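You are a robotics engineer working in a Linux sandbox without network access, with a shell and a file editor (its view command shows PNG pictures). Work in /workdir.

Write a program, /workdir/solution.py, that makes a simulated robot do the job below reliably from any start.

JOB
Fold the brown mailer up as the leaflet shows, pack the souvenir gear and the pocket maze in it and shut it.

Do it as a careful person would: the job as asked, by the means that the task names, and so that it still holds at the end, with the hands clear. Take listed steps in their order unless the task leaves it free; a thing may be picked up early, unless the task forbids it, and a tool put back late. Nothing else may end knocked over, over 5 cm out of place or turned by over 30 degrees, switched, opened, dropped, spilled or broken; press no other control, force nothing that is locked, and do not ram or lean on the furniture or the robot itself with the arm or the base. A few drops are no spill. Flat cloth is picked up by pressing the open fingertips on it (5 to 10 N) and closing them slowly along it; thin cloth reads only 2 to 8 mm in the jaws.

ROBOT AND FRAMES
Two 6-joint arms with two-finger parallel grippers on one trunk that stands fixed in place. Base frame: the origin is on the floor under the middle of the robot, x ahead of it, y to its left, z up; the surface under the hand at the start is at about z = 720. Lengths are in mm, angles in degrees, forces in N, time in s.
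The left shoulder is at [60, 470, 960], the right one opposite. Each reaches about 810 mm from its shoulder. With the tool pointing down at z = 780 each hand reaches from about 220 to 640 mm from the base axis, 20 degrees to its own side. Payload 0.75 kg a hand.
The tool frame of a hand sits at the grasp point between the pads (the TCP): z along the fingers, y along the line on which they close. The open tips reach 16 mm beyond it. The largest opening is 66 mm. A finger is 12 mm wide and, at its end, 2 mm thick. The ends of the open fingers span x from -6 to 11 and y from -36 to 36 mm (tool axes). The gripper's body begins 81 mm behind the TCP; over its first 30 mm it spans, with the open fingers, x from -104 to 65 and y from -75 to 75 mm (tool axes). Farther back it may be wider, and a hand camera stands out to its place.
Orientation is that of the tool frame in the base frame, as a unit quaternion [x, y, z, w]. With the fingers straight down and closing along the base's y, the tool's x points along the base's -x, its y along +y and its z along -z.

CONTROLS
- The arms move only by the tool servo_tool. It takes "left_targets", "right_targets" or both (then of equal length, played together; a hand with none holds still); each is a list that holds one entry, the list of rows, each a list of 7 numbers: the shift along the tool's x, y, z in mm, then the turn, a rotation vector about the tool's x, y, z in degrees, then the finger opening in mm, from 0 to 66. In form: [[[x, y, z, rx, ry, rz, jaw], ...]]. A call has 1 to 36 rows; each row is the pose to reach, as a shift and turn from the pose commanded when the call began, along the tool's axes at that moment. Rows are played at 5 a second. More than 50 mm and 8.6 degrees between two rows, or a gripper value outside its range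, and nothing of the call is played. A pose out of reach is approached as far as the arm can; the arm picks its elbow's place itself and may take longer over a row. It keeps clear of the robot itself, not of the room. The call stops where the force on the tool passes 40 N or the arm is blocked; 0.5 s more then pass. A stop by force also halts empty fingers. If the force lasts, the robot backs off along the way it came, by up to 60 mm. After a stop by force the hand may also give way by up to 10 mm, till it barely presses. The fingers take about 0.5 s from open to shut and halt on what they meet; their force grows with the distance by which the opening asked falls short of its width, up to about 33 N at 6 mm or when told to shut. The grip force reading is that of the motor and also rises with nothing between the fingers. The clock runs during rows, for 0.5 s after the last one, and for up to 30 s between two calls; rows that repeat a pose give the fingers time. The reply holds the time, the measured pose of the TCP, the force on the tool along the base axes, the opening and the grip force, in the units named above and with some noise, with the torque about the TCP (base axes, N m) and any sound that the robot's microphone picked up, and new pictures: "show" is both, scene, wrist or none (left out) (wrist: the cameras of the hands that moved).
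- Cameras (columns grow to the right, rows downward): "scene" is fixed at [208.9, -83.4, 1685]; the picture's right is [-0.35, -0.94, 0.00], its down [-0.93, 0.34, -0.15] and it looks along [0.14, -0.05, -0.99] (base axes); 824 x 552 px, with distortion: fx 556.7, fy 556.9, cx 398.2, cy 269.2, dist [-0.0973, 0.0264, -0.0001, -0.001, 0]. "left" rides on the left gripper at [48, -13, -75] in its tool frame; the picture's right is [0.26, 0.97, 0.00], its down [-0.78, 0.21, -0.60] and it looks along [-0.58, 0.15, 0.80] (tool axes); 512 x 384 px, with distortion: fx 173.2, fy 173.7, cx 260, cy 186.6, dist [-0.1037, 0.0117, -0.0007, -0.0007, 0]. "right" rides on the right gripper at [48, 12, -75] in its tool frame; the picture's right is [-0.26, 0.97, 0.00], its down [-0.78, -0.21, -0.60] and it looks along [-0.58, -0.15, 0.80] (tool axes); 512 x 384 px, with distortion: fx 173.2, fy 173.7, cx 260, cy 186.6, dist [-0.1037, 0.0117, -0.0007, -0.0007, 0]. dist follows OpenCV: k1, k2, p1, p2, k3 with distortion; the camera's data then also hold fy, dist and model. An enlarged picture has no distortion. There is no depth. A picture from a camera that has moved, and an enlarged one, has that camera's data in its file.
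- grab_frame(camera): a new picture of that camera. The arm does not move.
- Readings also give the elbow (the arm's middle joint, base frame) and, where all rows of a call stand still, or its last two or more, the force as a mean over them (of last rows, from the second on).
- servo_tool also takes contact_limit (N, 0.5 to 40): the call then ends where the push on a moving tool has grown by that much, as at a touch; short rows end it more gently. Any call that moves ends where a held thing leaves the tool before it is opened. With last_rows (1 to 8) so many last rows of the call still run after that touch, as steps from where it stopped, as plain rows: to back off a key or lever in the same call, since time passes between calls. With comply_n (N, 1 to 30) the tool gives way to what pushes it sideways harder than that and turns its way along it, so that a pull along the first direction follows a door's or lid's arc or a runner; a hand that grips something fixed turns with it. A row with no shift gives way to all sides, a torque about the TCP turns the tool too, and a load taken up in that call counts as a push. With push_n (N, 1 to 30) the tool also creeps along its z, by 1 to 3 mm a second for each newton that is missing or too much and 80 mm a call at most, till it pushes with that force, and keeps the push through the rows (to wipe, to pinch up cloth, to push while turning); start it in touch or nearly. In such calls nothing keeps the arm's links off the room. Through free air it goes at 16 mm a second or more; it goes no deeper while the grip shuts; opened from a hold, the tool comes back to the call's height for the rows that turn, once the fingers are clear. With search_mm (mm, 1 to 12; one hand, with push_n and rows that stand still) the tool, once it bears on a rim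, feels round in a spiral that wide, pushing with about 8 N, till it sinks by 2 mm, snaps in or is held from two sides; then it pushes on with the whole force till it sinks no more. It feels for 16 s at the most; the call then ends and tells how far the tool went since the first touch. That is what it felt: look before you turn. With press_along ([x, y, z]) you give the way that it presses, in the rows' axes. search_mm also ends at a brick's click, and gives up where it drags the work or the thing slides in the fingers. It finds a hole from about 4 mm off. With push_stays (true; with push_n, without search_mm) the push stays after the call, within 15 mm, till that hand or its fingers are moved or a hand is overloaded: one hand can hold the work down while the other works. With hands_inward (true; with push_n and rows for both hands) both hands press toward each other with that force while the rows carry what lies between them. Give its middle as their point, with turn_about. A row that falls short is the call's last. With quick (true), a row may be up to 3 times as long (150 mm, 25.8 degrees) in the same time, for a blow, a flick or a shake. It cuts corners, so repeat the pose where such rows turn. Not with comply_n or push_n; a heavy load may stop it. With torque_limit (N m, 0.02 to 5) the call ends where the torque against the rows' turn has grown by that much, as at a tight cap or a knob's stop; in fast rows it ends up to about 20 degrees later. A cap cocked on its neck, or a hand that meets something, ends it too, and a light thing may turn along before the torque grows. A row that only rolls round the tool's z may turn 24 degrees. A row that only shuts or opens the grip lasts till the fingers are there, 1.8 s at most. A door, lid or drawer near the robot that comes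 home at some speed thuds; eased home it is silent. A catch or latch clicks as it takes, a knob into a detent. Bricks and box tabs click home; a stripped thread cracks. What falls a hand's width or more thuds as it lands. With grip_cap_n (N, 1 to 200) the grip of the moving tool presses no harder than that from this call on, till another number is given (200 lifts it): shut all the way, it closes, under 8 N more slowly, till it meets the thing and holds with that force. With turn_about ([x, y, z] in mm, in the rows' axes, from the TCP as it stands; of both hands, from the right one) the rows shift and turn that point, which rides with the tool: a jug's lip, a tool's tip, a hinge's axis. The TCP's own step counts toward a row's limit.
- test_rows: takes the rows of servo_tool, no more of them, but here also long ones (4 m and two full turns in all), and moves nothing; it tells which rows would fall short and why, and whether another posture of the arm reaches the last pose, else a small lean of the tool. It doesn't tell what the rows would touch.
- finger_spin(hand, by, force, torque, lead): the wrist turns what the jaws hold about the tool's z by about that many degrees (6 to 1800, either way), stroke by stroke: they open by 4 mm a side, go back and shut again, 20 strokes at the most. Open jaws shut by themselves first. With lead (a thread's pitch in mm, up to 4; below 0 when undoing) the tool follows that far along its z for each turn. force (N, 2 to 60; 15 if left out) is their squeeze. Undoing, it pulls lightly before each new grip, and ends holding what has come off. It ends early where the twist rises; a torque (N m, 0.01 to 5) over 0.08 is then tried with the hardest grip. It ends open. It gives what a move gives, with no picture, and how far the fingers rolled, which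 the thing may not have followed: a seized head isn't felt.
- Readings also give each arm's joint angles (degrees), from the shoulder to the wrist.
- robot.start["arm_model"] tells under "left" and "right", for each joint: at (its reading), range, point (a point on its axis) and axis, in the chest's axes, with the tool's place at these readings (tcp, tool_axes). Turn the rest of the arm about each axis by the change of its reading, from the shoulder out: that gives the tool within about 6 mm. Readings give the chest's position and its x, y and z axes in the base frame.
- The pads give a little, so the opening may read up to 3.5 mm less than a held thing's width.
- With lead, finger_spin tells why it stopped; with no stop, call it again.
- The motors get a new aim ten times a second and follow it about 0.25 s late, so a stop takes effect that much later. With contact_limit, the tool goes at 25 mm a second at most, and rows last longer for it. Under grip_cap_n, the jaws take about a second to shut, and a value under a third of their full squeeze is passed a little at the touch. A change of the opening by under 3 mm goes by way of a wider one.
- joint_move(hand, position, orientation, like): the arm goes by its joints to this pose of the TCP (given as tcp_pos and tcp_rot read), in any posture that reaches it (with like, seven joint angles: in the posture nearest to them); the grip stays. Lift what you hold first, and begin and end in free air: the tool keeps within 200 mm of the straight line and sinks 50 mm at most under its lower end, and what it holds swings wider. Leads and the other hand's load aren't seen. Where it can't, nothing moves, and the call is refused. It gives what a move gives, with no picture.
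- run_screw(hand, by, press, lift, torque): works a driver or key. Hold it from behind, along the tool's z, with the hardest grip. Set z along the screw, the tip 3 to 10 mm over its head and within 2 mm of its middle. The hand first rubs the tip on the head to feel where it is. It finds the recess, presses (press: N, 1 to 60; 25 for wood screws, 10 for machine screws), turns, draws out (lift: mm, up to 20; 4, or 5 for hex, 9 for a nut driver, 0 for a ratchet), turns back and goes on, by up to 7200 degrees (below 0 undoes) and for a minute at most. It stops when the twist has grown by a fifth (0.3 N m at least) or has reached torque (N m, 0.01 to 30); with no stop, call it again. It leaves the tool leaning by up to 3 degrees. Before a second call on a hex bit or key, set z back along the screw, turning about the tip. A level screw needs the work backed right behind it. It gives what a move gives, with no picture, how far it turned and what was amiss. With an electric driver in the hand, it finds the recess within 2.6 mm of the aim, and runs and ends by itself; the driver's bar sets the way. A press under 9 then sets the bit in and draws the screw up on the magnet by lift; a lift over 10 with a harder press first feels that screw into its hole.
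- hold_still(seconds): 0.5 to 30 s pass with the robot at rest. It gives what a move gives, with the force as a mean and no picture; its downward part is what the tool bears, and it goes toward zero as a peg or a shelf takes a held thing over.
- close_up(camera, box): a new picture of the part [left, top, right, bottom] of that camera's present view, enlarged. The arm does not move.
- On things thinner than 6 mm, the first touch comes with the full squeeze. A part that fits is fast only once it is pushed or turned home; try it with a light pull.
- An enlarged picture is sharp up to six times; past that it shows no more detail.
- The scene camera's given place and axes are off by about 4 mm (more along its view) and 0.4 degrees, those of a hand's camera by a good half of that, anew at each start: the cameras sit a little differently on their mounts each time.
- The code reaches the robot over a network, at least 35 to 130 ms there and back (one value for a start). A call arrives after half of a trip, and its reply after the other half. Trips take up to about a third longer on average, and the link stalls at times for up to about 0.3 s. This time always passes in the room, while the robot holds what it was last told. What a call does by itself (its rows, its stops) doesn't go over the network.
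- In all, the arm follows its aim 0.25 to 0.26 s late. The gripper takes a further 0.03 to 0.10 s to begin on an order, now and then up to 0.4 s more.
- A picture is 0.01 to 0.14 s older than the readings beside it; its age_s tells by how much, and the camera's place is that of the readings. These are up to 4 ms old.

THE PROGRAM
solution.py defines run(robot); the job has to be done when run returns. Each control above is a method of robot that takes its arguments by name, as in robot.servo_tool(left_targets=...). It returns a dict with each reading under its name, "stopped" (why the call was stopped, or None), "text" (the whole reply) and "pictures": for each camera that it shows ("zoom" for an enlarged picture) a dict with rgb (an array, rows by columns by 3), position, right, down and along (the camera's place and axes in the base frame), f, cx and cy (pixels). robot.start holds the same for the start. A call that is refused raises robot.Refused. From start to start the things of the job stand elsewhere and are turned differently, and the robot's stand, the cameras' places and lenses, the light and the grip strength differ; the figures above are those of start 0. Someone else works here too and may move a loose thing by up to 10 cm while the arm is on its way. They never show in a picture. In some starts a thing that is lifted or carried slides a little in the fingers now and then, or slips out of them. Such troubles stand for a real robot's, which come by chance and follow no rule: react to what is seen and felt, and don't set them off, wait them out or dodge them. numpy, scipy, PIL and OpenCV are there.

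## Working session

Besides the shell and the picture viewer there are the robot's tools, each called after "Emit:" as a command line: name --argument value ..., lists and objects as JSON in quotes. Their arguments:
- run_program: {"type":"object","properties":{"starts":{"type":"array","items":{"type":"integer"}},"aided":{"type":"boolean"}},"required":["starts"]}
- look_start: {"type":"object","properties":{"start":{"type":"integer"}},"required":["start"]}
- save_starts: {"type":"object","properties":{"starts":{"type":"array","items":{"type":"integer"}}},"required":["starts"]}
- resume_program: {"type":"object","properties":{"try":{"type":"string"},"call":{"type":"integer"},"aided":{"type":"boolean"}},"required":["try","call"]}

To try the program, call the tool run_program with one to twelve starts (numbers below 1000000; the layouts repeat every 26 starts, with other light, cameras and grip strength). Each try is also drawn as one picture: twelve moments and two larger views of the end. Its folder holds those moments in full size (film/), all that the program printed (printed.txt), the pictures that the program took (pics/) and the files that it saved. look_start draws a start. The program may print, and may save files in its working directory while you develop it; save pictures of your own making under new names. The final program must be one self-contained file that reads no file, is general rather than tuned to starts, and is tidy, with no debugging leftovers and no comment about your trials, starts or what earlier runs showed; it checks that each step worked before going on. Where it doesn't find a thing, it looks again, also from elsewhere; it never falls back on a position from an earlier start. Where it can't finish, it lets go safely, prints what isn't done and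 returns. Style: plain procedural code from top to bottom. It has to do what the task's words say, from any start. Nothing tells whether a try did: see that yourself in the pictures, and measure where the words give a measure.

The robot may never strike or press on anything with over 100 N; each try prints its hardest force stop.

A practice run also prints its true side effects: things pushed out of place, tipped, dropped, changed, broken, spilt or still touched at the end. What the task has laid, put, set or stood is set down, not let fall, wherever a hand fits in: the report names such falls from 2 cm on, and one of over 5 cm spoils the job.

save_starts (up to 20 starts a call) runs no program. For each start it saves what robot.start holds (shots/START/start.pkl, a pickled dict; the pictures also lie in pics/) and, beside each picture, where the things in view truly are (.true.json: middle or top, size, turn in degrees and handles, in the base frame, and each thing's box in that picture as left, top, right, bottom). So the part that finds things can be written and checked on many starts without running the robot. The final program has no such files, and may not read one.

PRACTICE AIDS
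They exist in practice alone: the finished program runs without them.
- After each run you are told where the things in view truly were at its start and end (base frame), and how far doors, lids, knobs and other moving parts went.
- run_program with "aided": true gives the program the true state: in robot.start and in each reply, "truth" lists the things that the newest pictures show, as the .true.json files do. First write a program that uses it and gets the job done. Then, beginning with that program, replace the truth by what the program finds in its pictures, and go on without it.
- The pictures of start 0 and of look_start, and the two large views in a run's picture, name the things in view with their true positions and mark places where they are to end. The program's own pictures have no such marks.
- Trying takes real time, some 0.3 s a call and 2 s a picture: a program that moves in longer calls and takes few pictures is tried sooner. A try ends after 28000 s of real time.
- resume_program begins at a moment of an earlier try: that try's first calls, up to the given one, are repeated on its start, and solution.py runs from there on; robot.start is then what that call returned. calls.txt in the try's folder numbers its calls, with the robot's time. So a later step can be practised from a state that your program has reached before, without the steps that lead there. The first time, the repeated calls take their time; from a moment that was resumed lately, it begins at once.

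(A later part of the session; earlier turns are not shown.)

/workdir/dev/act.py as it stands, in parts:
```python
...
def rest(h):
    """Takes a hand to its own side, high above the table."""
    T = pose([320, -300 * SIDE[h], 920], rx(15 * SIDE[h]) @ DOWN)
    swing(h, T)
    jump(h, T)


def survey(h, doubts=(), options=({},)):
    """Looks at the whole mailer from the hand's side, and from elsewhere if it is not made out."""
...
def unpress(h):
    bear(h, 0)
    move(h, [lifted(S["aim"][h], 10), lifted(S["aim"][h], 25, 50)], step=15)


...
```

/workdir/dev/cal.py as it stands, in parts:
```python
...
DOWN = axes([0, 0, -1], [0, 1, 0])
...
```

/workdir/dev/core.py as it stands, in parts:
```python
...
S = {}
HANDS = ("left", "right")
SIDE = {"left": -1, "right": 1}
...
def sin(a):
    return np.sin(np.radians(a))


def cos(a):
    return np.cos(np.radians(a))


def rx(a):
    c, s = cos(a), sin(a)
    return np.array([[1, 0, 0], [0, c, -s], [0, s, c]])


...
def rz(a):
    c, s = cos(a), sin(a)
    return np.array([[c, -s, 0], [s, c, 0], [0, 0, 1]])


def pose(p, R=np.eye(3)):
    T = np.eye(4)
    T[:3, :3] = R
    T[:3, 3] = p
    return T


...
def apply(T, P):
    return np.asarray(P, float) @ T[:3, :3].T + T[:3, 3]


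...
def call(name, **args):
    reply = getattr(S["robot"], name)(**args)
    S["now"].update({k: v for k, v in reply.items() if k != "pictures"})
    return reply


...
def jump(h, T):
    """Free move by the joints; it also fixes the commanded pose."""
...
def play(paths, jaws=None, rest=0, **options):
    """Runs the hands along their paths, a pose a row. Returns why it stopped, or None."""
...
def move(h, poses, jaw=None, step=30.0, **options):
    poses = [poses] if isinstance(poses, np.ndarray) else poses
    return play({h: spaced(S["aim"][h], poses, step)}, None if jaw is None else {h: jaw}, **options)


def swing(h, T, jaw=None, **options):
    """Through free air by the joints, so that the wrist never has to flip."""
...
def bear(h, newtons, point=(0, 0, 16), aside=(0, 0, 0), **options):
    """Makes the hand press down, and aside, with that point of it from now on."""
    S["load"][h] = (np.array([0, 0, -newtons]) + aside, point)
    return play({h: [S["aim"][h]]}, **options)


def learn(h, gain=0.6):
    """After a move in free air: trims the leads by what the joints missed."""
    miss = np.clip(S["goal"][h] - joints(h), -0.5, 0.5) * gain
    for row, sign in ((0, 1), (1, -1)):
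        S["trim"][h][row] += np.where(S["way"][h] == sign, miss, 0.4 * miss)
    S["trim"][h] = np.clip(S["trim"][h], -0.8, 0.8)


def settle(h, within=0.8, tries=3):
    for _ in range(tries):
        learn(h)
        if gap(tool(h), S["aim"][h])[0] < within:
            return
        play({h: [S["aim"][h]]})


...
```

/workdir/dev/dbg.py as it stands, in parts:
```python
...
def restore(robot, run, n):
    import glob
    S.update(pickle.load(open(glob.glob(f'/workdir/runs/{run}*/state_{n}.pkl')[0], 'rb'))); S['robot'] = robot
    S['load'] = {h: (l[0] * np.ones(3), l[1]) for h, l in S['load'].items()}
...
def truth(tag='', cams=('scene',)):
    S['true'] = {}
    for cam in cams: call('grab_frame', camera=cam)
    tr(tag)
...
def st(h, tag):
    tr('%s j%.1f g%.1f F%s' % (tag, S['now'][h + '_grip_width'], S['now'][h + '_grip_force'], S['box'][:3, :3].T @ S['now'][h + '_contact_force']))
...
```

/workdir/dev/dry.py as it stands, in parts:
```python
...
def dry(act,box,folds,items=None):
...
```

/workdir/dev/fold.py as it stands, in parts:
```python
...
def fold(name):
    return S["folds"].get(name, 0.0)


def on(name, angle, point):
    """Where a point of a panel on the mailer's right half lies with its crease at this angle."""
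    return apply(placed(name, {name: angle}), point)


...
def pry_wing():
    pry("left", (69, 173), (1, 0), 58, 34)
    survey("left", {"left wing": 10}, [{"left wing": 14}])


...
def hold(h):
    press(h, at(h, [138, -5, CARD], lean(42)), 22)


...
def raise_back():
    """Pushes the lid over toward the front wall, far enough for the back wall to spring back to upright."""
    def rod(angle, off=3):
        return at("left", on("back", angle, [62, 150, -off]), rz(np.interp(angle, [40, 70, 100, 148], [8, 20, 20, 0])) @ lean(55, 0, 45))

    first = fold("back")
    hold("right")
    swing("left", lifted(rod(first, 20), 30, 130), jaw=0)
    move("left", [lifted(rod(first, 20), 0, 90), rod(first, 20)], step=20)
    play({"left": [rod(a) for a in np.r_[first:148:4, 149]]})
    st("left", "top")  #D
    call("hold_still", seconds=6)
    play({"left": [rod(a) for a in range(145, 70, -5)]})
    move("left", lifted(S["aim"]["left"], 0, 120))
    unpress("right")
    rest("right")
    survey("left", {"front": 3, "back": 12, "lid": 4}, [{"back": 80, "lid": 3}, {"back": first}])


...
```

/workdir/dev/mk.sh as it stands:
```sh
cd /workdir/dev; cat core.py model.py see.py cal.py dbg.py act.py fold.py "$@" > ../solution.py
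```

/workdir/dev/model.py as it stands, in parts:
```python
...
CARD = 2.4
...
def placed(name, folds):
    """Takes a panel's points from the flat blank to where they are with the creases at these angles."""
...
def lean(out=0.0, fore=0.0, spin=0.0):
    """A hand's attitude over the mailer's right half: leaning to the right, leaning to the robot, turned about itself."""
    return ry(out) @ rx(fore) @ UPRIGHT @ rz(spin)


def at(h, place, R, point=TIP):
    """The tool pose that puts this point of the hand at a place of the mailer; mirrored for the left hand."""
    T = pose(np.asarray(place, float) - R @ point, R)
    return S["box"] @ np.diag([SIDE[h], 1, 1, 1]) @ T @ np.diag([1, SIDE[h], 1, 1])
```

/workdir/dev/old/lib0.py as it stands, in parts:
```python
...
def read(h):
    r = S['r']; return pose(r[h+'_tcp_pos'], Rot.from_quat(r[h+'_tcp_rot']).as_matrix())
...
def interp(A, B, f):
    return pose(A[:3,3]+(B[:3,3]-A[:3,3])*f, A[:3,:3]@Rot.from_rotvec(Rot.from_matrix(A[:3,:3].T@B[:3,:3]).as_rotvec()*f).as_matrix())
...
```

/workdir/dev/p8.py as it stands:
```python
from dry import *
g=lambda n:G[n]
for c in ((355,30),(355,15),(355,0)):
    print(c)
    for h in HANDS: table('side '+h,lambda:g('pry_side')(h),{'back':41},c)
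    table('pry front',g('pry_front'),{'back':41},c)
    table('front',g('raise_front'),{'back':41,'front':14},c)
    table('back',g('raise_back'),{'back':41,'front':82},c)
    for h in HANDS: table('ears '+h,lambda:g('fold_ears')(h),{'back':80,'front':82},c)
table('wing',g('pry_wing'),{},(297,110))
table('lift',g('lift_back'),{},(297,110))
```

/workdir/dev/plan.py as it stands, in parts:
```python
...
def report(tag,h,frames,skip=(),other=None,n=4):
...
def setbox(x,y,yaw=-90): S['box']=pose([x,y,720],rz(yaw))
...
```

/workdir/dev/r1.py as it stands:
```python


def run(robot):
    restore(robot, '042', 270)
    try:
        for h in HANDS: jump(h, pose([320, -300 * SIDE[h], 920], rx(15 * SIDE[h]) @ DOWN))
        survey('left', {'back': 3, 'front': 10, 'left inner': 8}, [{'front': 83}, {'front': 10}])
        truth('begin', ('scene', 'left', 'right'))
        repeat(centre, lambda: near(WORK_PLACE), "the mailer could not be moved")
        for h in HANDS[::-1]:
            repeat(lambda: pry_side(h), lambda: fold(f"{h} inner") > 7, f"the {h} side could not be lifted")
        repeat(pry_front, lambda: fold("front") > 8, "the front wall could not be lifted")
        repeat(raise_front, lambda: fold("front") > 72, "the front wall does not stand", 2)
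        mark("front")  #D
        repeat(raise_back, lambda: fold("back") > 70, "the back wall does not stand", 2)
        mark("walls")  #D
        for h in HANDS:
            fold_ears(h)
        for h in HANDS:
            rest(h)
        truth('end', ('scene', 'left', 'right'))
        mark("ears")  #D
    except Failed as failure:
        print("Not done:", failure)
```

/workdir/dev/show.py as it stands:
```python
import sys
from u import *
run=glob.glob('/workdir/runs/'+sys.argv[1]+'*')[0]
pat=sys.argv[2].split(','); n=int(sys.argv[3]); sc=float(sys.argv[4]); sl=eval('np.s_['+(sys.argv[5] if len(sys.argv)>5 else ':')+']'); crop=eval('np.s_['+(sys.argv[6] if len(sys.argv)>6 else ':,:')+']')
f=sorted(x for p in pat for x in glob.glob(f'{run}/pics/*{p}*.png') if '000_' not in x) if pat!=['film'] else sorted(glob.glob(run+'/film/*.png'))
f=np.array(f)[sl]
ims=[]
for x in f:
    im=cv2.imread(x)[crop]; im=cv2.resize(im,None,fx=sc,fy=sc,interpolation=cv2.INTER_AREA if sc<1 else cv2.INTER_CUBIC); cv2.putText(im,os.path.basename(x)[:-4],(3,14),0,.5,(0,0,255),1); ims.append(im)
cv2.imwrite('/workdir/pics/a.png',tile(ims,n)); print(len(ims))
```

```bash
cd /workdir; head -12 runs/043_start23/printed.txt | cut -c1-200
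```

```text
  fit left 0.96 0.71 [367.   17.5] -93.5 moved [1.1 0.8] b=40.2 f=80.7 li=13.8
survey TRUTH [369.0, 16.0, 722.0] -93.0 0 bw=40.4 fw=82.2 liw=12.9 llw=14.8 riw=12.9
begin TRUTH [369.0, 16.0, 722.0] -93.0 0 bw=40.4 fw=82.2 liw=12.9 llw=14.8 riw=12.9
  fit left 0.91 [361.8  26.7] -92.1 moved [3.3 6.8] b=39.6
survey TRUTH [364.0, 26.0, 722.0] -91.0 0 bw=40.4 fw=82.1 liw=12.9 llw=14.7 riw=12.9
 TRUTH None None None 
MARK front call 296 t 495.8
top j0.1 g16.1 F[-0.2  2.1  2.8] TRUTH [365.0, 27.0, 721.0] -91.0 0 bw=32.3 fw=82.1 liw=12.9 llw=9.7 riw=12.9
  fit left 0.77 0.92 [363.8  28.6] -91.9 moved [-1.9  2. ] f=80.3 b=31.0 l=1.0
survey TRUTH [365.0, 27.0, 722.0] -91.0 0 bw=32.5 fw=82.1 liw=12.9 llw=13.5 riw=12.9
top j0.0 g16.7 F[0.  1.7 2.4] TRUTH [365.0, 28.0, 721.0] -91.0 0 bw=28.0 fw=82.1 liw=12.9 llw=8.5 riw=12.9
  fit left 0.76 0.94 [365.   28.7] -91.7 moved [-0.2  1.1] f=80.1 b=26.7 l=0.3
```

```bash
cd /workdir/dev; cat > p9.py <<'E'
from plan import *
def lifted(T, up=0.0, back=0.0): return pose([0, 0, up]) @ T @ pose([0, 0, -back])
def rod(angle,r,yaw,tilt,spin,off=3):
    k=[40,70,100,148]
    return at("left", apply(placed("back",{'back':angle}), [62, r, -off]), rz(np.interp(angle, k, yaw)) @ lean(np.interp(angle,k,tilt), 0, np.interp(angle,k,spin)))
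for r,yaw,tilt,spin in ((165,[20,20,20,0],[55]*4,[45]*4),(160,[12,20,20,0],[76,68,55,55],[90,60,45,45]),(160,[15,20,20,0],[72,65,55,55],[60,50,45,45]),(160,[15,20,20,0],[72,65,55,55],[45]*4),(160,[18,20,20,0],[76,65,55,55],[45]*4)):
    for b,a0 in (((355,30,-90),41),((367,18,-94),30),((343,42,-86),55)):
        setbox(*b)
        F=lambda a:{'back':a,'front':82,'left wing':14,'left inner':14,'right inner':14}
        T=rod(a0,r,yaw,tilt,spin,20)
        report(f'{r} {yaw} {tilt} {b} in ','left',[(lifted(T,0,d),0,F(a0)) for d in range(0,110,8)],n=3)
        report(f'                         go','left',[(rod(a,r,yaw,tilt,spin),0,F(a)) for a in range(a0,150,6)],skip=('lid','left wing'),n=4)
E
python3 p9.py | cut -c1-200
```

```text
165 [20, 20, 20, 0] [55, 55, 55, 55] (355, 30, -90) in  finger-left wing 0; finger-lid 0; tip-lid 5; | q3 [59. 59.] q4 [60. 55.] q5min 71.0 q6 [21. 22.]
                         go finger-tuck 8; tip-front 12; finger-left front ear 14; q2 21; | q3 [ 64. 126.] q4 [ 60. 111.] q5min 44.0 q6 [ 20. -19.]
165 [20, 20, 20, 0] [55, 55, 55, 55] (367, 18, -94) in  q2 -22; stretch -4; finger-left wing 0; | q3 [26. 24.] q4 [56. 54.] q5min 82.0 q6 [32. 34.]
                         go q2 -9; finger-tuck 8; stretch 9; tip-front 21; | q3 [ 37. 117.] q4 [56. 96.] q5min 46.0 q6 [29. -9.]
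165 [20, 20, 20, 0] [55, 55, 55, 55] (343, 42, -86) in  finger-left wing 0; finger-lid 0; finger-tuck 10; | q3 [80. 81.] q4 [64. 58.] q5min 65.0 q6 [14. 16.]
                         go finger-tuck 8; tip-front 19; finger-left front ear 22; rail-left wing 26; | q3 [ 84. 131.] q4 [ 65. 117.] q5min 43.0 q6 [ 13. -23.]
160 [12, 20, 20, 0] [76, 68, 55, 55] (355, 30, -90) in  d405-table -28; finger-left wing 0; finger-lid 4; | q3 [68. 71.] q4 [84. 77.] q5min 75.0 q6 [48. 47.]
                         go d405-table -15; q2 13; finger-front 13; finger-left front ear 15; | q3 [ 73. 125.] q4 [ 85. 111.] q5min 44.0 q6 [ 46. -19.]
160 [12, 20, 20, 0] [76, 68, 55, 55] (367, 18, -94) in  d405-table -47; q2 -20; finger-left wing 0; | q3 [44. 47.] q4 [80. 75.] q5min 79.0 q6 [60. 59.]
                         go d405-table -33; q2 -11; finger-tuck 17; rail-left wing 21; | q3 [ 51. 116.] q4 [81. 96.] q5min 46.0 q6 [58. -9.]
160 [12, 20, 20, 0] [76, 68, 55, 55] (343, 42, -86) in  finger-left wing 0; d405-table 1; finger-lid 6; | q3 [84. 86.] q4 [83. 74.] q5min 72.0 q6 [29. 30.]
                         go d405-table 11; finger-tuck 17; finger-front 20; rail-left wing 22; | q3 [ 88. 130.] q4 [ 84. 117.] q5min 43.0 q6 [ 28. -23.]
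160 [15, 20, 20, 0] [72, 65, 55, 55] (355, 30, -90) in  d405-table -14; finger-left wing 0; q2 6; | q3 [64. 66.] q4 [79. 72.] q5min 75.0 q6 [22. 23.]
                         go d405-table -1; finger-front 13; q2 13; finger-tuck 15; | q3 [ 70. 125.] q4 [ 79. 111.] q5min 44.0 q6 [ 21. -19.]
160 [15, 20, 20, 0] [72, 65, 55, 55] (367, 18, -94) in  d405-table -34; q2 -23; finger-left wing 0; | q3 [37. 39.] q4 [75. 70.] q5min 80.0 q6 [35. 35.]
                         go d405-table -19; q2 -12; finger-tuck 15; stretch 17; | q3 [ 45. 116.] q4 [75. 96.] q5min 46.0 q6 [32. -9.]
160 [15, 20, 20, 0] [72, 65, 55, 55] (343, 42, -86) in  finger-left wing 1; finger-lid 7; tip-lid 13; | q3 [82. 84.] q4 [79. 70.] q5min 71.0 q6 [12. 13.]
                         go finger-tuck 15; finger-front 20; rail-left wing 22; finger-left front ear 23; | q3 [ 87. 130.] q4 [ 80. 117.] q5min 43.0 q6 [ 11. -23.]
160 [15, 20, 20, 0] [72, 65, 55, 55] (355, 30, -90) in  d405-table -2; finger-left wing 0; finger-lid 3; | q3 [64. 66.] q4 [79. 72.] q5min 75.0 q6 [8. 8.]
                         go d405-table 11; finger-front 13; q2 13; finger-tuck 15; | q3 [ 69. 125.] q4 [ 79. 111.] q5min 44.0 q6 [  6. -19.]
160 [15, 20, 20, 0] [72, 65, 55, 55] (367, 18, -94) in  q2 -23; d405-table -21; finger-left wing 0; | q3 [37. 39.] q4 [75. 70.] q5min 80.0 q6 [20. 20.]
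                         go q2 -12; d405-table -7; finger-tuck 15; stretch 17; | q3 [ 45. 116.] q4 [75. 96.] q5min 46.0 q6 [17. -9.]
160 [15, 20, 20, 0] [72, 65, 55, 55] (343, 42, -86) in  finger-left wing 5; finger-lid 7; tip-lid 15; | q3 [82. 84.] q4 [79. 70.] q5min 71.0 q6 [2. 3.]
                         go finger-tuck 15; finger-front 20; rail-left wing 22; finger-left front ear 23; | q3 [ 87. 130.] q4 [ 80. 117.] q5min 43.0 q6 [  1. -23.]
160 [18, 20, 20, 0] [76, 65, 55, 55] (355, 30, -90) in  d405-table -11; q2 -3; finger-left wing 2; | q3 [58. 58.] q4 [79. 73.] q5min 80.0 q6 [9. 9.]
                         go d405-table 2; q2 5; finger-front 13; finger-tuck 15; | q3 [ 64. 125.] q4 [ 80. 111.] q5min 44.0 q6 [  7. -19.]
160 [18, 20, 20, 0] [76, 65, 55, 55] (367, 18, -94) in  reach -99; | q3  q4  q5min  q6 
                         go q2 -25; d405-table -16; stretch 7; finger-tuck 15; | q3 [ 35. 116.] q4 [77. 96.] q5min 46.0 q6 [20. -9.]
160 [18, 20, 20, 0] [76, 65, 55, 55] (343, 42, -86) in  finger-left wing 8; finger-lid 9; tip-lid 14; | q3 [80. 81.] q4 [79. 71.] q5min 73.0 q6 [2. 3.]
                         go finger-tuck 15; finger-front 20; finger-left front ear 23; rail-left wing 23; | q3 [ 85. 130.] q4 [ 80. 117.] q5min 43.0 q6 [  0. -23.]
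```

```bash
cd /workdir/dev; cat > p9.py <<'E'
from plan import *
import itertools
def lifted(T, up=0.0, back=0.0): return pose([0, 0, up]) @ T @ pose([0, 0, -back])
def rod(angle,r,yaw,tilt,spin,off=3,u=62):
    return at("left", apply(placed("back",{'back':angle}), [u, r, -off]), rz(yaw) @ lean(tilt, 0, spin))
F=lambda a:{'back':a,'front':82,'left wing':14,'left inner':14,'right inner':14}
res=[]
for r,yaw,tilt,spin,off in itertools.product((145,160),(0,10,20),(65,75,85),(-90,-60,-30,0),(20,32)):
    c=99
    for b,a0 in (((367,18,-94),38),((343,42,-86),50)):
        setbox(*b); T=rod(a0,r,yaw,tilt,spin,off)
        c=min(c,report(None,'left',[(lifted(T,0,d),0,F(a0)) for d in (0,30,60,90)]))
        if c<3: break
    res.append((c,r,yaw,tilt,spin,off))
for x in sorted(res)[::-1][:10]:
    setbox(367,18,-94); T=rod(38,*x[1:]); report(str(x),'left',[(lifted(T,0,d),0,F(38)) for d in (0,30,60,90)])
E
time python3 p9.py | cut -c1-200
```

```text
(np.float64(0.0), 160, 10, 65, 0, 20) finger-left wing 0; finger-lid 0; q2 2; tip-lid 13; | q3 [55. 61.] q4 [72. 68.] q5min 70.0 q6 [-27. -29.]
(np.float64(0.0), 160, 10, 65, -30, 20) finger-left wing 0; finger-lid 2; q2 3; tip-lid 14; | q3 [56. 61.] q4 [72. 68.] q5min 70.0 q6 [-57. -59.]
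(np.float64(0.0), 160, 10, 65, -60, 20) finger-left wing 0; finger-lid 0; q2 3; tip-lid 12; | q3 [56. 61.] q4 [72. 68.] q5min 70.0 q6 [-87. -89.]
(np.float64(0.0), 160, 10, 65, -90, 20) finger-left wing 0; finger-lid 0; q2 4; tip-lid 11; | q3 [57. 62.] q4 [73. 68.] q5min 70.0 q6 [-118. -119.]
(np.float64(0.0), 160, 0, 75, 0, 20) finger-left wing 0; finger-lid 1; rail-table 2; q2 6; | q3 [68. 77.] q4 [91. 85.] q5min 67.0 q6 [-41. -44.]
(np.float64(0.0), 160, 0, 75, -30, 20) finger-left wing 0; rail-table 3; finger-lid 5; q2 6; | q3 [68. 78.] q4 [91. 85.] q5min 67.0 q6 [-71. -74.]
(np.float64(0.0), 160, 0, 75, -60, 32) finger-left wing 0; cam-table 1; q2 2; finger-lid 11; | q3 [65. 75.] q4 [90. 85.] q5min 67.0 q6 [-100. -103.]
(np.float64(0.0), 160, 0, 75, -60, 20) finger-left wing 0; finger-lid 1; q2 7; cam-table 11; | q3 [69. 78.] q4 [91. 85.] q5min 67.0 q6 [-101. -104.]
(np.float64(0.0), 160, 0, 75, -90, 32) finger-left wing 0; q2 2; cam-table 5; finger-lid 10; | q3 [66. 75.] q4 [91. 85.] q5min 67.0 q6 [-130. -134.]
(np.float64(0.0), 160, 0, 75, -90, 20) finger-left wing 0; finger-lid 0; q2 7; tip-lid 14; | q3 [69. 78.] q4 [91. 85.] q5min 67.0 q6 [-131. -134.]
real	0m12.842s
user	0m12.566s
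sys	0m0.218s
```

```bash
cd /workdir/dev; cat > p9.py <<'E'
from plan import *
def rod(angle, u=72, off=3):
    k=[40,70,100,148]
    return at("left", apply(placed("back",{'back':angle}), [u, 155, -off]), rz(np.interp(angle,k,[6,16,20,0])) @ lean(np.interp(angle,k,[66,60,55,55]), 0, np.interp(angle,k,[-30,10,45,45])))
F=lambda a:{'back':a,'front':82,'left wing':14,'left inner':14,'right inner':14}
for b,a0 in (((355,30,-90),41),((367,18,-94),30),((367,18,-94),41),((343,42,-86),55)):
    setbox(*b)
    report('in','left',[(rod(a0,u,16),0,F(a0)) for u in range(155,70,-8)],skip=('lid','left wing'))
    report('go','left',[(rod(a),0,F(a)) for a in range(a0,150,6)],skip=('lid','left wing'))
E
python3 p9.py | cut -c1-200
python3 - <<'E'
s=open('fold.py').read()
old=s[s.index('    def rod(angle, off=3):'):s.index('    play({"left": [rod(a) for a in np.r_[first:148:4, 149]]})')]
new='''    def rod(angle, u=72, off=3):
        yaw, tilt, spin = (np.interp(angle, [40, 70, 100, 148], v) for v in ([6, 16, 20, 0], [66, 60, 55, 55], [-30, 10, 45, 45]))
        return at("left", on("back", angle, [u, 155, -off]), rz(yaw) @ lean(tilt, 0, spin))

    first = fold("back")
    hold("right")
    swing("left", lifted(rod(first, 165, 16), 60), jaw=0)
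    move("left", [rod(first, 160, 16), rod(first, 72, 16)], step=14)
'''
s=s.replace(old,new).replace('''    move("left", lifted(S["aim"]["left"], 0, 120))
    unpress("right")''','''    move("left", rod(75, 165, 20))
    unpress("right")''')
open('fold.py','w').write(s)
E
sh mk.sh r1.py
```

```text
in q2 25; rail-table 26; rail-left wing 27; finger-tuck 37; | q3 [87. 80.] q4 [77. 82.] q5min 63.0 q6 [-75. -70.]
go finger-front 14; finger-left front ear 15; finger-tuck 25; rail-left wing 27; | q3 [ 83. 125.] q4 [ 82. 109.] q5min 45.0 q6 [-70. -20.]
in q2 5; rail-table 8; rail-left wing 28; stretch 34; | q3 [70. 62.] q4 [73. 77.] q5min 67.0 q6 [-69. -63.]
go q2 11; rail-table 19; finger-front 23; finger-tuck 25; | q3 [ 66. 117.] q4 [77. 95.] q5min 47.0 q6 [-63. -10.]
in q2 13; rail-table 26; rail-left wing 27; finger-tuck 37; | q3 [74. 67.] q4 [73. 77.] q5min 67.0 q6 [-68. -62.]
go finger-front 14; finger-left front ear 15; q2 18; finger-tuck 25; | q3 [ 70. 118.] q4 [ 77. 100.] q5min 46.0 q6 [-63. -13.]
in rail-left wing 28; finger-tuck 32; tip-back 41; tip-left back ear 42; | q3 [100.  92.] q4 [75. 80.] q5min 62.0 q6 [-60. -54.]
go finger-front 21; finger-left front ear 23; finger-tuck 25; rail-left wing 27; | q3 [ 95. 130.] q4 [ 81. 116.] q5min 44.0 q6 [-54. -24.]
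```

Emit:
resume_program --try "042_start23" --call 270 --aided true

```text
start 23: the program ran to its end; ended at 674 s after 93 calls; force stops 0; side effects: none; picture: runs/044_start23/film.png
truly, at the start (base frame, mm): brown mailer middle [297.0, -27.0, 721.0], turned -95.0 degrees; souvenir gear middle [378.0, -250.0, 728.0], turned -75.0 degrees; brown mailer inside top [301.0, -27.0, 723.0], turned -95.0 degrees; pocket maze middle [591.0, -198.0, 728.0], turned 14.0 degrees; brown mailer left outer wall middle [308.0, 91.0, 721.0], turned to -0.0 degrees (shut 90.0, open 0.0); brown mailer left back ear middle [387.0, 73.0, 721.0], turned to 0.0 degrees (shut 90.0, open 0.0); brown mailer left wall top middle [311.0, 123.0, 721.0], turned to 0.0 degrees (shut 90.0, open 0.0); brown mailer left inner wall middle [314.0, 156.0, 721.0], turned to 0.0 degrees (shut 90.0, open 0.0); brown mailer back wall middle [379.0, -34.0, 721.0], turned to -0.0 degrees (shut 90.0, open 0.0); brown mailer left front ear middle [227.0, 88.0, 721.0], turned to -0.0 degrees (shut 90.0, open 0.0); brown mailer left lid wing middle [468.0, 56.0, 721.0], turned to 0.0 degrees (shut 90.0, open 0.0); brown mailer front wall middle [216.0, -19.0, 721.0], turned to 0.0 degrees (shut 90.0, open 0.0); brown mailer lid middle [459.0, -42.0, 721.0], turned to -0.0 degrees (shut 90.0, open 0.0); brown mailer right lid wing middle [450.0, -140.0, 721.0], turned to 0.0 degrees (shut 90.0, open 0.0); brown mailer right back ear middle [367.0, -142.0, 721.0], turned to 0.0 degrees (shut 90.0, open 0.0); brown mailer right inner wall middle [280.0, -209.0, 721.0], turned to 0.0 degrees (shut 90.0, open 0.0)
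truly, at the end (base frame, mm): brown mailer middle [364.0, 29.0, 721.0], turned -90.0 degrees; brown mailer inside top [368.0, 29.0, 723.0], turned -90.0 degrees; pocket maze middle [490.0, -128.0, 728.0], turned 25.0 degrees; brown mailer left inner wall middle [364.0, 211.0, 729.0], turned to 12.7 degrees (shut 90.0, open 0.0); brown mailer left lid wing middle [440.0, 127.0, 829.0], turned to 15.1 degrees (shut 90.0, open 0.0); brown mailer left wall top middle [364.0, 180.0, 722.0], turned to 1.1 degrees (shut 90.0, open 0.0); brown mailer right inner wall middle [363.0, -153.0, 729.0], turned to 12.9 degrees (shut 90.0, open 0.0); brown mailer left front ear middle [326.0, 118.0, 755.0], turned to 80.4 degrees (shut 90.0, open 0.0); brown mailer left outer wall middle [364.0, 147.0, 721.0], turned to -0.0 degrees (shut 90.0, open 0.0); brown mailer left back ear middle [402.0, 118.0, 755.0], turned to 79.8 degrees (shut 90.0, open 0.0); purple plug middle [400.0, 468.0, 728.0], turned -90.0 degrees; brown mailer right wall top middle [363.0, -122.0, 722.0], turned to 1.2 degrees (shut 90.0, open 0.0); brown mailer right lid wing middle [444.0, -70.0, 828.0], turned to 0.0 degrees (shut 90.0, open 0.0); purple lead middle [293.0, 505.0, 723.0]; brown mailer right front ear middle [326.0, -58.0, 755.0], turned to 82.8 degrees (shut 90.0, open 0.0); brown mailer right outer wall middle [363.0, -89.0, 722.0], turned to 0.0 degrees (shut 90.0, open 0.0)
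truly, parts that move: brown mailer left outer wall turns from 90 (shut) to 0 (open) degrees: -0 at the start, -0.1 to 0.1 on the way, -0 at the end; brown mailer left back ear turns from 90 (shut) to 0 (open) degrees: 0 at the start, -10.2 to 137.7 on the way, 79.8 at the end; brown mailer left wall top turns from 90 (shut) to 0 (open) degrees: 0 at the start, -0.7 to 1.1 on the way, 1.1 at the end; brown mailer left inner wall turns from 90 (shut) to 0 (open) degrees: 0 at the start, 0 to 12.9 on the way, 12.7 at the end; brown mailer back wall turns from 90 (shut) to 0 (open) degrees: -0 at the start, -0 to 81.1 on the way, 74.5 at the end; brown mailer left front ear turns from 90 (shut) to 0 (open) degrees: -0 at the start, -1 to 138.4 on the way, 80.4 at the end; brown mailer left lid wing turns from 90 (shut) to 0 (open) degrees: 0 at the start, 0 to 17.1 on the way, 15.1 at the end; brown mailer front wall turns from 90 (shut) to 0 (open) degrees: 0 at the start, 0 to 82.2 on the way, 75 at the end
  fit left 0.98 0.71 [367.8  17.3] -93.5 moved [1.2 1.6] b=40.2 f=80.3 li=13.5
survey TRUTH [369.0, 16.0, 722.0] -93.0 0 bw=40.4 fw=82.2 liw=12.9 llw=14.8 riw=12.9
begin TRUTH [369.0, 16.0, 722.0] -93.0 0 bw=40.4 fw=82.2 liw=12.9 llw=14.8 riw=12.9
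  fit left 0.92 [360.6  28.3] -91.5 moved [1.7 5.6] b=39.6
survey TRUTH [362.0, 28.0, 722.0] -91.0 0 bw=40.2 fw=82.1 liw=12.9 llw=14.7 riw=12.9
 TRUTH None None None 
MARK front call 296 t 495.6
top j0.1 g16.1 F[-0.   4.9  5.6] TRUTH [362.0, 28.0, 721.0] -91.0 0 bw=43.6 fw=82.1 lbe=-4.1 liw=12.9 llw=15.3 l=11.9 rbe=-4.8 riw=12.9
  fit left 0.97 0.68 [361.1  29.1] -91.3 moved [-0.7  0.4] f=80.2 b=79.9 l=2.7
survey TRUTH [362.0, 29.0, 722.0] -91.0 0 bw=80.8 fw=82.0 liw=12.7 llw=15.2 riw=12.9
 TRUTH None None None 
MARK walls call 312 t 538.5
  fit left 0.94 [361.5  29.1] -91.2 moved [-0.1  0.4] f=80.0 b=79.9
survey TRUTH [362.0, 29.0, 722.0] -91.0 0 bw=80.8 fw=82.0 liw=12.7 llw=15.2 riw=12.9
top j0.0 g16.3 F[-4.5 -4.3  3.7] TRUTH [363.0, 30.0, 721.0] -91.0 0 bw=80.7 fw=76.4 lfe=137.7 liw=12.7 llw=15.2 riw=12.9
top j0.0 g16.6 F[-6.  -4.6  4. ] TRUTH [363.0, 30.0, 721.0] -90.0 0 bw=79.1 fw=76.4 lbe=136.0 lfe=80.5 liw=12.7 llw=15.2 riw=12.9
  fit left 0.97 [362.5  29.6] -91.0 moved [-0.5  0.9] f=75.2 b=76.0
survey TRUTH [363.0, 30.0, 722.0] -90.0 0 bw=77.0 fw=76.4 lbe=79.9 lfe=80.5 liw=12.7 llw=15.1 riw=12.9
  fit right 0.96 [362.4  27.8] -90.6 moved [ 1.8 -0.1] f=74.4 b=76.0
survey TRUTH [363.0, 30.0, 722.0] -90.0 0 lbe=79.9 lfe=80.5 liw=12.7 llw=15.1 riw=12.9
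top j0.0 g16.4 F[ 5.6 -4.8  3.3] TRUTH [364.0, 29.0, 722.0] -90.0 0 bw=77.0 fw=75.4 lbe=79.9 lfe=80.4 liw=12.7 llw=15.1 rfe=141.1 riw=12.9
top j0.0 g16.6 F[ 7.7 -4.7  4.3] TRUTH [364.0, 29.0, 721.0] -90.0 0 bw=75.5 fw=75.0 lbe=79.8 lfe=80.4 liw=12.7 llw=15.1 rbe=138.0 rfe=82.8 riw=12.9
  fit right 0.94 [363.1  27.5] -90.5 moved [0.3 0.7] f=73.6 b=73.2
survey TRUTH [364.0, 29.0, 721.0] -90.0 0 bw=74.5 fw=75.0 lbe=79.8 lfe=80.4 liw=12.7 llw=15.1 rbe=81.2 rfe=82.8 riw=12.9
end TRUTH [364.0, 29.0, 721.0] -90.0 0 lbe=79.8 lfe=80.4 liw=12.7 llw=15.1 rfe=82.8 riw=12.9
 TRUTH None None None 
MARK ears call 363 t 673.8
```

```bash
cd /workdir/dev; python3 show.py 044 left,right 2 1.3 -4:
```

```text
4
```

View /workdir/pics/a.png

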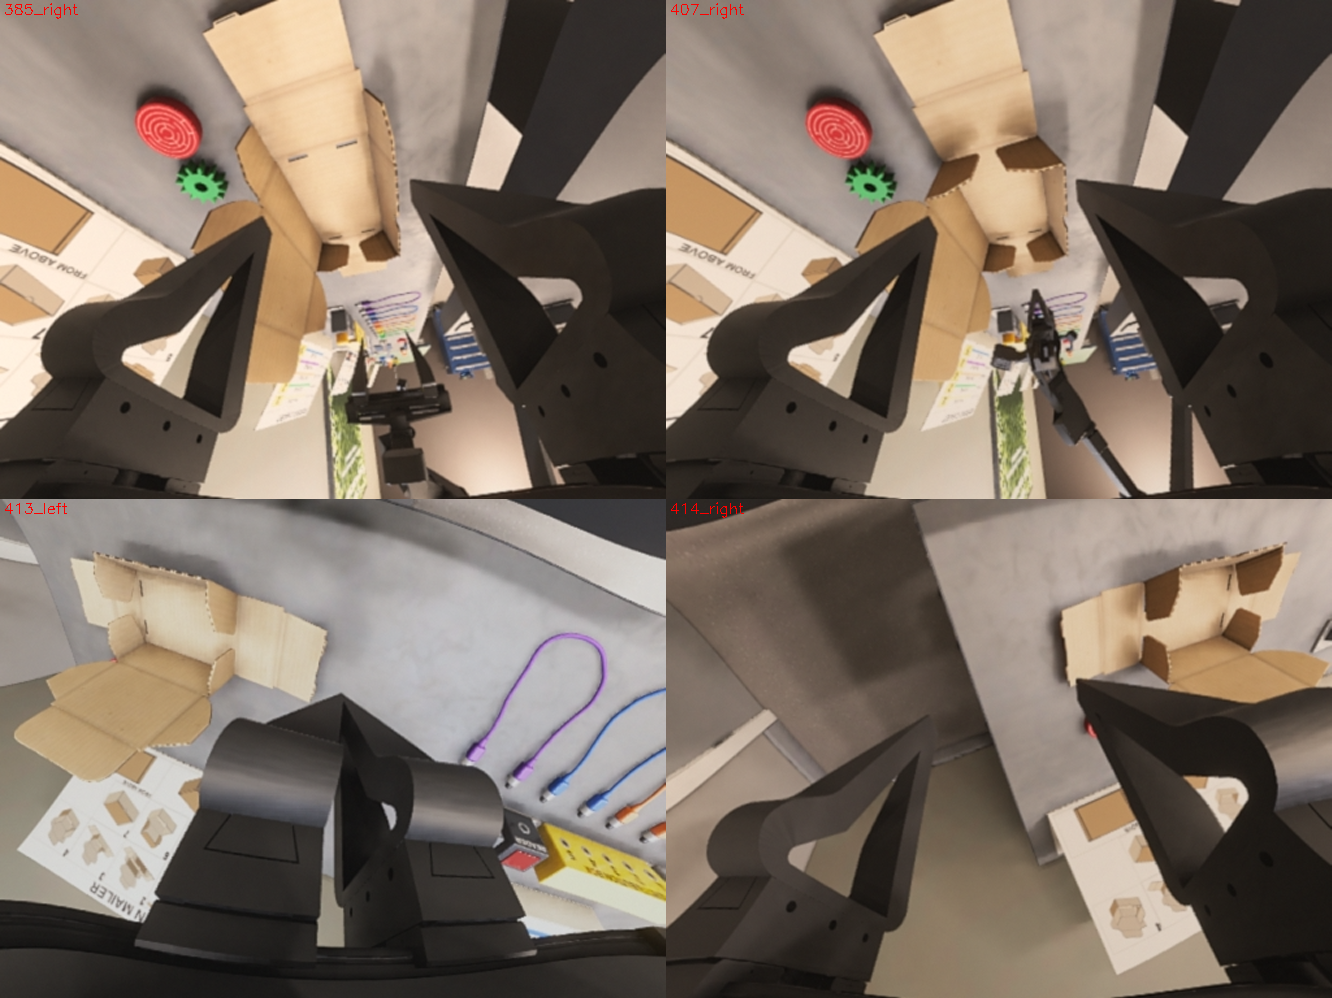

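```bash
cd /workdir/dev
cat > box.py <<'E'


# ---------------------------------------------------------------- the side walls

def pinching(h, angle):
    return at(h, on("front", angle, [48, -90.4, CARD / 2]), rx(90 - angle) @ lean(20, 0, -90))


def pinch(h):
    """Takes hold of the front wall, sets it upright and bears down on it."""
    T = pinching(h, fold("front"))
    swing(h, lifted(T, 0, 70), jaw=36)
    move(h, T, step=15)
    learn(h)
    move(h, T, jaw=0, rest=2)
    st(h, "pinched")  #D
    bear(h, 12)
    move(h, pinching(h, 90), step=3)
    st(h, "upright")  #D


def unpinch(h):
    bear(h, 0)
    move(h, S["aim"][h], jaw=30, rest=1)
    move(h, lifted(S["aim"][h], 0, 70))


def raise_side(h):
    def fork(angle, r):
        return at(h, [88.3 + r * cos(angle), 0, 4.0 + r * sin(angle)], lean(57), (2.5, -33, 16))

    swing(h, lifted(fork(0, 140), 60), jaw=66)
    move(h, lifted(fork(0, 140), 8), step=15)
    settle(h)
    move(h, [fork(0, 136), fork(0, 106)], step=6, show="both")
    st(h, "under")  #D
    play({h: [fork(a, 102) for a in np.arange(2, 46, 3)]}, show="both")
    st(h, "45")  #D
    play({h: [fork(a, 100) for a in np.arange(48, 101, 4)]}, show="both")
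    st(h, "100")  #D
    call("hold_still", seconds=3)
    play({h: [fork(a, 100) for a in np.arange(96, 50, -6)]})
    move(h, lifted(S["aim"][h], 30, 40))


ROLL = ((165, 80, 40, -90, 0), (125, 100, 36, -90, 0), (95, 108, 30, -110, 0), (72, 105, 22, -145, 0), (54, 92, 15, -175, 0),
        (45, 75, 12, -180, 0), (43, 58, 10, -180, 40), (47, 42, 8, -180, 56), (55, 28, 4, -180, 50), (66, 20, 2, -180, 36), (76, 17, 0, -180, 20))


def rolling(h, u, w, tilt, spin, jaw):
    return at(h, [u, -6, w], lean(tilt, 0, spin), (2.5, -jaw / 2, 16))


def roll_side(h):
    swing(h, lifted(rolling(h, *ROLL[0]), 40, 30), jaw=0)
    for p in ROLL:
        move(h, rolling(h, *p), jaw=p[4], step=6, show="both")
        st(h, str(p))  #D
    move(h, S["aim"][h], jaw=0, rest=3, show="both")
    st(h, "squeezed")  #D
    move(h, S["aim"][h], jaw=30, rest=2)
    move(h, lifted(S["aim"][h], 90))
E
cat > r2.py <<'E'


def run(robot):
    restore(robot, '044', 363)
    try:
        for h in HANDS: jump(h, pose([320, -300 * SIDE[h], 920], rx(15 * SIDE[h]) @ DOWN))
        survey('right', {'back': 3, 'front': 3})
        truth('begin', ('scene', 'left', 'right'))
        pinch('left')
        raise_side('right')
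        truth('raised', ('scene', 'left', 'right'))
        roll_side('right')
        unpinch('left')
        rest('left')
        survey('right', {'back': 10, 'front': 10}, [{'right outer': 90, 'right top': 90, 'right inner': 90}])
        truth('end', ('scene', 'left', 'right'))
    except Failed as failure:
        print("Not done:", failure)
E
sed -i 's/act.py fold.py/act.py fold.py box.py/' mk.sh; sh mk.sh r2.py
```

```text
(no output)
```

Emit:
resume_program --try "044_start23" --call 363 --aided true

```text
start 23: the program ran to its end; ended at 759 s after 50 calls; force stops 0; side effects: none; picture: runs/045_start23/film.png
truly, at the start (base frame, mm): brown mailer middle [297.0, -27.0, 721.0], turned -95.0 degrees; souvenir gear middle [378.0, -250.0, 728.0], turned -75.0 degrees; brown mailer inside top [301.0, -27.0, 723.0], turned -95.0 degrees; pocket maze middle [591.0, -198.0, 728.0], turned 14.0 degrees; brown mailer left outer wall middle [308.0, 91.0, 721.0], turned to -0.0 degrees (shut 90.0, open 0.0); brown mailer left back ear middle [387.0, 73.0, 721.0], turned to 0.0 degrees (shut 90.0, open 0.0); brown mailer left wall top middle [311.0, 123.0, 721.0], turned to 0.0 degrees (shut 90.0, open 0.0); brown mailer left inner wall middle [314.0, 156.0, 721.0], turned to 0.0 degrees (shut 90.0, open 0.0); brown mailer back wall middle [379.0, -34.0, 721.0], turned to -0.0 degrees (shut 90.0, open 0.0); brown mailer left front ear middle [227.0, 88.0, 721.0], turned to -0.0 degrees (shut 90.0, open 0.0); brown mailer left lid wing middle [468.0, 56.0, 721.0], turned to 0.0 degrees (shut 90.0, open 0.0); brown mailer front wall middle [216.0, -19.0, 721.0], turned to 0.0 degrees (shut 90.0, open 0.0); brown mailer lid middle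 [459.0, -42.0, 721.0], turned to -0.0 degrees (shut 90.0, open 0.0); brown mailer right lid wing middle [450.0, -140.0, 721.0], turned to 0.0 degrees (shut 90.0, open 0.0); brown mailer right back ear middle [367.0, -142.0, 721.0], turned to 0.0 degrees (shut 90.0, open 0.0); brown mailer right inner wall middle [280.0, -209.0, 721.0], turned to 0.0 degrees (shut 90.0, open 0.0)
truly, at the end (base frame, mm): brown mailer middle [364.0, 29.0, 721.0], turned -90.0 degrees; souvenir gear middle [505.0, -63.0, 728.0], turned -66.0 degrees; brown mailer inside top [368.0, 29.0, 723.0], turned -90.0 degrees; pocket maze middle [490.0, -128.0, 728.0], turned 25.0 degrees; brown mailer right inner wall middle [364.0, -87.0, 798.0], turned to 62.2 degrees (shut 90.0, open 0.0); brown mailer right wall top middle [364.0, -99.0, 770.0], turned to 4.8 degrees (shut 90.0, open 0.0); brown mailer right lid wing middle [444.0, -69.0, 828.0], turned to 0.0 degrees (shut 90.0, open 0.0); brown mailer right front ear middle [331.0, -59.0, 752.0], turned to 82.3 degrees (shut 90.0, open 0.0); brown mailer right outer wall middle [364.0, -78.0, 744.0], turned to 50.0 degrees (shut 90.0, open 0.0); brown mailer right back ear middle [402.0, -59.0, 754.0], turned to 80.4 degrees (shut 90.0, open 0.0); brown mailer lid middle [444.0, 30.0, 828.0], turned to 0.7 degrees (shut 90.0, open 0.0); brown mailer tuck flap middle [462.0, 30.0, 902.0], turned to 0.3 degrees (shut 90.0, open 0.0); brown mailer front wall middle [308.0, 29.0, 750.0], turned to 82.6 degrees (shut 90.0, open 0.0); brown mailer left inner wall middle [364.0, 212.0, 729.0], turned to 12.8 degrees (shut 90.0, open 0.0); brown mailer back wall middle [424.0, 30.0, 750.0], turned to 75.4 degrees (shut 90.0, open 0.0); brown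 mailer left lid wing middle [438.0, 127.0, 830.0], turned to 15.0 degrees (shut 90.0, open 0.0)
truly, parts that move: brown mailer left outer wall turns from 90 (shut) to 0 (open) degrees: -0 at the start, -0.1 to 0.2 on the way, 0.1 at the end; brown mailer left back ear turns from 90 (shut) to 0 (open) degrees: 0 at the start, -10.5 to 136.7 on the way, 79.2 at the end; brown mailer left wall top turns from 90 (shut) to 0 (open) degrees: 0 at the start, -0.7 to 1.1 on the way, 1 at the end; brown mailer left inner wall turns from 90 (shut) to 0 (open) degrees: 0 at the start, 0 to 12.9 on the way, 12.8 at the end; brown mailer back wall turns from 90 (shut) to 0 (open) degrees: -0 at the start, -0 to 81.2 on the way, 75.4 at the end; brown mailer left front ear turns from 90 (shut) to 0 (open) degrees: -0 at the start, -1 to 138.6 on the way, 80.5 at the end; brown mailer left lid wing turns from 90 (shut) to 0 (open) degrees: 0 at the start, 0 to 17.1 on the way, 15 at the end; brown mailer front wall turns from 90 (shut) to 0 (open) degrees: 0 at the start, 0 to 89.4 on the way, 82.6 at the end
=86.7 rwt=8.0
raised TRUTH [367.0, 29.0, 722.0] -89.0 0 bw=73.6 fw=89.4 lbe=79.3 lfe=80.6 liw=12.8 llw=15.0 rfe=85.3 riw=15.5
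(165, 80, 40, -90, 0) j0.0 g15.7 F[ 4.8 -5.8  3. ] TRUTH [367.0, 29.0, 722.0] -89.0 0 bw=73.6 fw=89.4 lbe=79.3 lfe=80.6 liw=12.8 llw=15.0 rbe=80.4 rfe=85.3 riw=15.5 row=46.4
(125, 100, 36, -90, 0) j0.0 g15.6 F[ 5.4 -5.5  2.1] TRUTH [367.0, 29.0, 722.0] -89.0 0 bw=73.6 fw=89.4 lbe=79.3 lfe=80.5 rbe=80.6 rfe=87.4 riw=15.6 row=66.1
(95, 108, 30, -110, 0) j0.0 g15.5 F[ 6.4 -6.7  0.5] TRUTH [367.0, 29.0, 722.0] -89.0 0 bw=73.6 fw=89.4 lbe=79.3 lfe=80.5 rbe=86.1 rfe=88.6 riw=18.0 row=80.5 rwt=3.3
(72, 105, 22, -145, 0) j0.0 g15.9 F[ 9.5 -6.1  1.3] TRUTH [367.0, 29.0, 722.0] -89.0 0 bw=73.6 fw=89.4 lbe=79.3 lfe=80.5 llw=15.0 rbe=89.9 rfe=89.8 riw=20.8 row=90.3 rwt=5.1
(54, 92, 15, -175, 0) j0.0 g15.9 F[ 9.1 -5.9  1.5] TRUTH [367.0, 29.0, 722.0] -89.0 0 bw=73.6 fw=89.4 lbe=79.3 lfe=80.5 rbe=90.2 rfe=90.0 riw=37.1 row=90.4 rwt=14.9
(45, 75, 12, -180, 0) j0.0 g15.8 F[10.6 -5.9  3.3] TRUTH [367.0, 29.0, 721.0] -89.0 0 bw=73.6 fw=89.2 lbe=79.3 lfe=80.5 rbe=90.4 rfe=90.0 riw=58.2 row=90.4 rwt=17.0
(43, 58, 10, -180, 40) j38.8 g0.0 F[-9.6  6.2 16.3] TRUTH [367.0, 29.0, 721.0] -89.0 0 bw=73.7 fw=88.7 lbe=79.3 lfe=80.5 llw=15.0 rbe=85.3 rfe=88.3 riw=100.3 row=78.3 rwt=14.7
(47, 42, 8, -180, 56) j52.2 g0.1 F[-17.9   6.6  26.2] TRUTH [367.0, 27.0, 721.0] -90.0 0 bw=73.8 fw=87.1 lbe=79.3 lfe=80.5 liw=12.8 rbe=84.9 rfe=87.9 riw=100.3 row=77.6 rwt=14.6
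(55, 28, 4, -180, 50) j50.1 g0.0 F[-1.6 -5.2 29.7] TRUTH [367.0, 27.0, 721.0] -90.0 0 bw=73.9 fw=86.7 lbe=79.3 lfe=80.5 liw=12.8 rbe=84.8 rfe=87.8 riw=100.4 row=77.2 rwt=14.2
(66, 20, 2, -180, 36) j34.7 g0.0 F[ 10.8 -12.1  32.6] TRUTH [367.0, 27.0, 721.0] -90.0 0 bw=74.2 fw=86.5 lbe=79.3 lfe=80.5 llw=15.0 rbe=88.2 rfe=88.0 riw=102.7 row=79.2 rwt=12.1
(76, 17, 0, -180, 20) j17.9 g0.1 F[ 5.2 -9.9 32.2] TRUTH [367.0, 27.0, 721.0] -90.0 0 bw=74.9 fw=87.0 lbe=79.3 lfe=80.5 llw=15.0 rbe=96.0 rfe=88.6 riw=103.9 row=83.4 rwt=11.1
squeezed j0.0 g16.3 F[ 6.6 -9.4 30.9] TRUTH [367.0, 27.0, 721.0] -90.0 0 bw=77.3 fw=87.3 lbe=79.3 lfe=80.5 llw=15.0 rbe=112.1 rfe=91.2 riw=103.1 row=90.5 rwt=12.0
  fit right 0.62 0.65 [364.1  28.5] -90.0 moved [-1.2  0.2] b=73.7 f=80.8
survey TRUTH [364.0, 29.0, 721.0] -90.0 0 bw=75.4 fw=82.6 lbe=79.2 lfe=80.5 liw=12.8 llw=15.0 rbe=80.4 rfe=82.3 riw=62.2 row=50.0 rwt=4.8
end TRUTH [364.0, 29.0, 721.0] -90.0 0 bw=75.4 fw=82.6 liw=12.8 llw=15.0 rbe=80.4 rfe=82.3 riw=62.2 row=50.0 rwt=4.8
```

```bash
cd /workdir/dev; head -12 ../runs/045_start23/printed.txt | cut -c1-220; python3 show.py 045 left 4 0.65 -16:; cp ../pics/a.png ../pics/b.png;  python3 show.py 045 right 4 0.65 -17:-1
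```

```text
  fit right 0.95 [363.8  27.3] -90.5 moved [0.1 0.8] b=72.4 f=74.1
survey TRUTH [364.0, 29.0, 722.0] -90.0 0 bw=73.6 fw=75.4 lbe=79.3 lfe=80.6 liw=12.8 llw=15.1 rbe=80.4 rfe=82.3 riw=12.9
begin TRUTH [364.0, 29.0, 722.0] -90.0 0 bw=73.6 fw=75.4 liw=12.8 llw=15.1 rbe=80.4 rfe=82.3 riw=12.9
pinched j2.3 g20.9 F[4.5 0.5 6. ] TRUTH [366.0, 29.0, 722.0] -90.0 0 bw=73.6 fw=73.9 lbe=79.3 lfe=80.6 liw=12.8 llw=15.1 rbe=80.4 rfe=82.3 riw=12.9
upright j2.3 g20.7 F[-3.  -3.1 12.3] TRUTH [366.0, 29.0, 722.0] -90.0 0 bw=73.6 fw=87.8 lbe=79.3 lfe=80.6 liw=12.8 llw=15.1 rbe=80.4 rfe=82.3 riw=12.9
under j66.0 g0.0 F[ 2.9 -5.4  4.7] TRUTH [366.0, 29.0, 722.0] -90.0 0 bw=73.6 fw=89.3 lbe=79.3 lfe=80.6 liw=12.8 llw=15.1 rbe=80.3 rfe=82.2 riw=12.9
45 j66.0 g0.1 F[ 3.3 -2.6 -6.7] TRUTH [367.0, 29.0, 722.0] -90.0 0 bw=73.6 fw=89.2 lbe=79.3 lfe=80.6 rbe=80.3 rfe=82.6 riw=23.2 row=32.0 rwt=6.8
100 j65.9 g0.1 F[ 7.  -6.1  3.2] TRUTH [367.0, 29.0, 721.0] -89.0 0 fw=89.2 lbe=79.3 lfe=80.6 rbe=88.3 rfe=89.2 riw=25.7 row=86.7 rwt=8.0
raised TRUTH [367.0, 29.0, 722.0] -89.0 0 bw=73.6 fw=89.4 lbe=79.3 lfe=80.6 liw=12.8 llw=15.0 rfe=85.3 riw=15.5
(165, 80, 40, -90, 0) j0.0 g15.7 F[ 4.8 -5.8  3. ] TRUTH [367.0, 29.0, 722.0] -89.0 0 bw=73.6 fw=89.4 lbe=79.3 lfe=80.6 liw=12.8 llw=15.0 rbe=80.4 rfe=85.3 riw=15.5 row=46.4
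(125, 100, 36, -90, 0) j0.0 g15.6 F[ 5.4 -5.5  2.1] TRUTH [367.0, 29.0, 722.0] -89.0 0 bw=73.6 fw=89.4 lbe=79.3 lfe=80.5 rbe=80.6 rfe=87.4 riw=15.6 row=66.1
(95, 108, 30, -110, 0) j0.0 g15.5 F[ 6.4 -6.7  0.5] TRUTH [367.0, 29.0, 722.0] -89.0 0 bw=73.6 fw=89.4 lbe=79.3 lfe=80.5 rbe=86.1 rfe=88.6 riw=18.0 row=80.5 rwt=3.3
3
16
```

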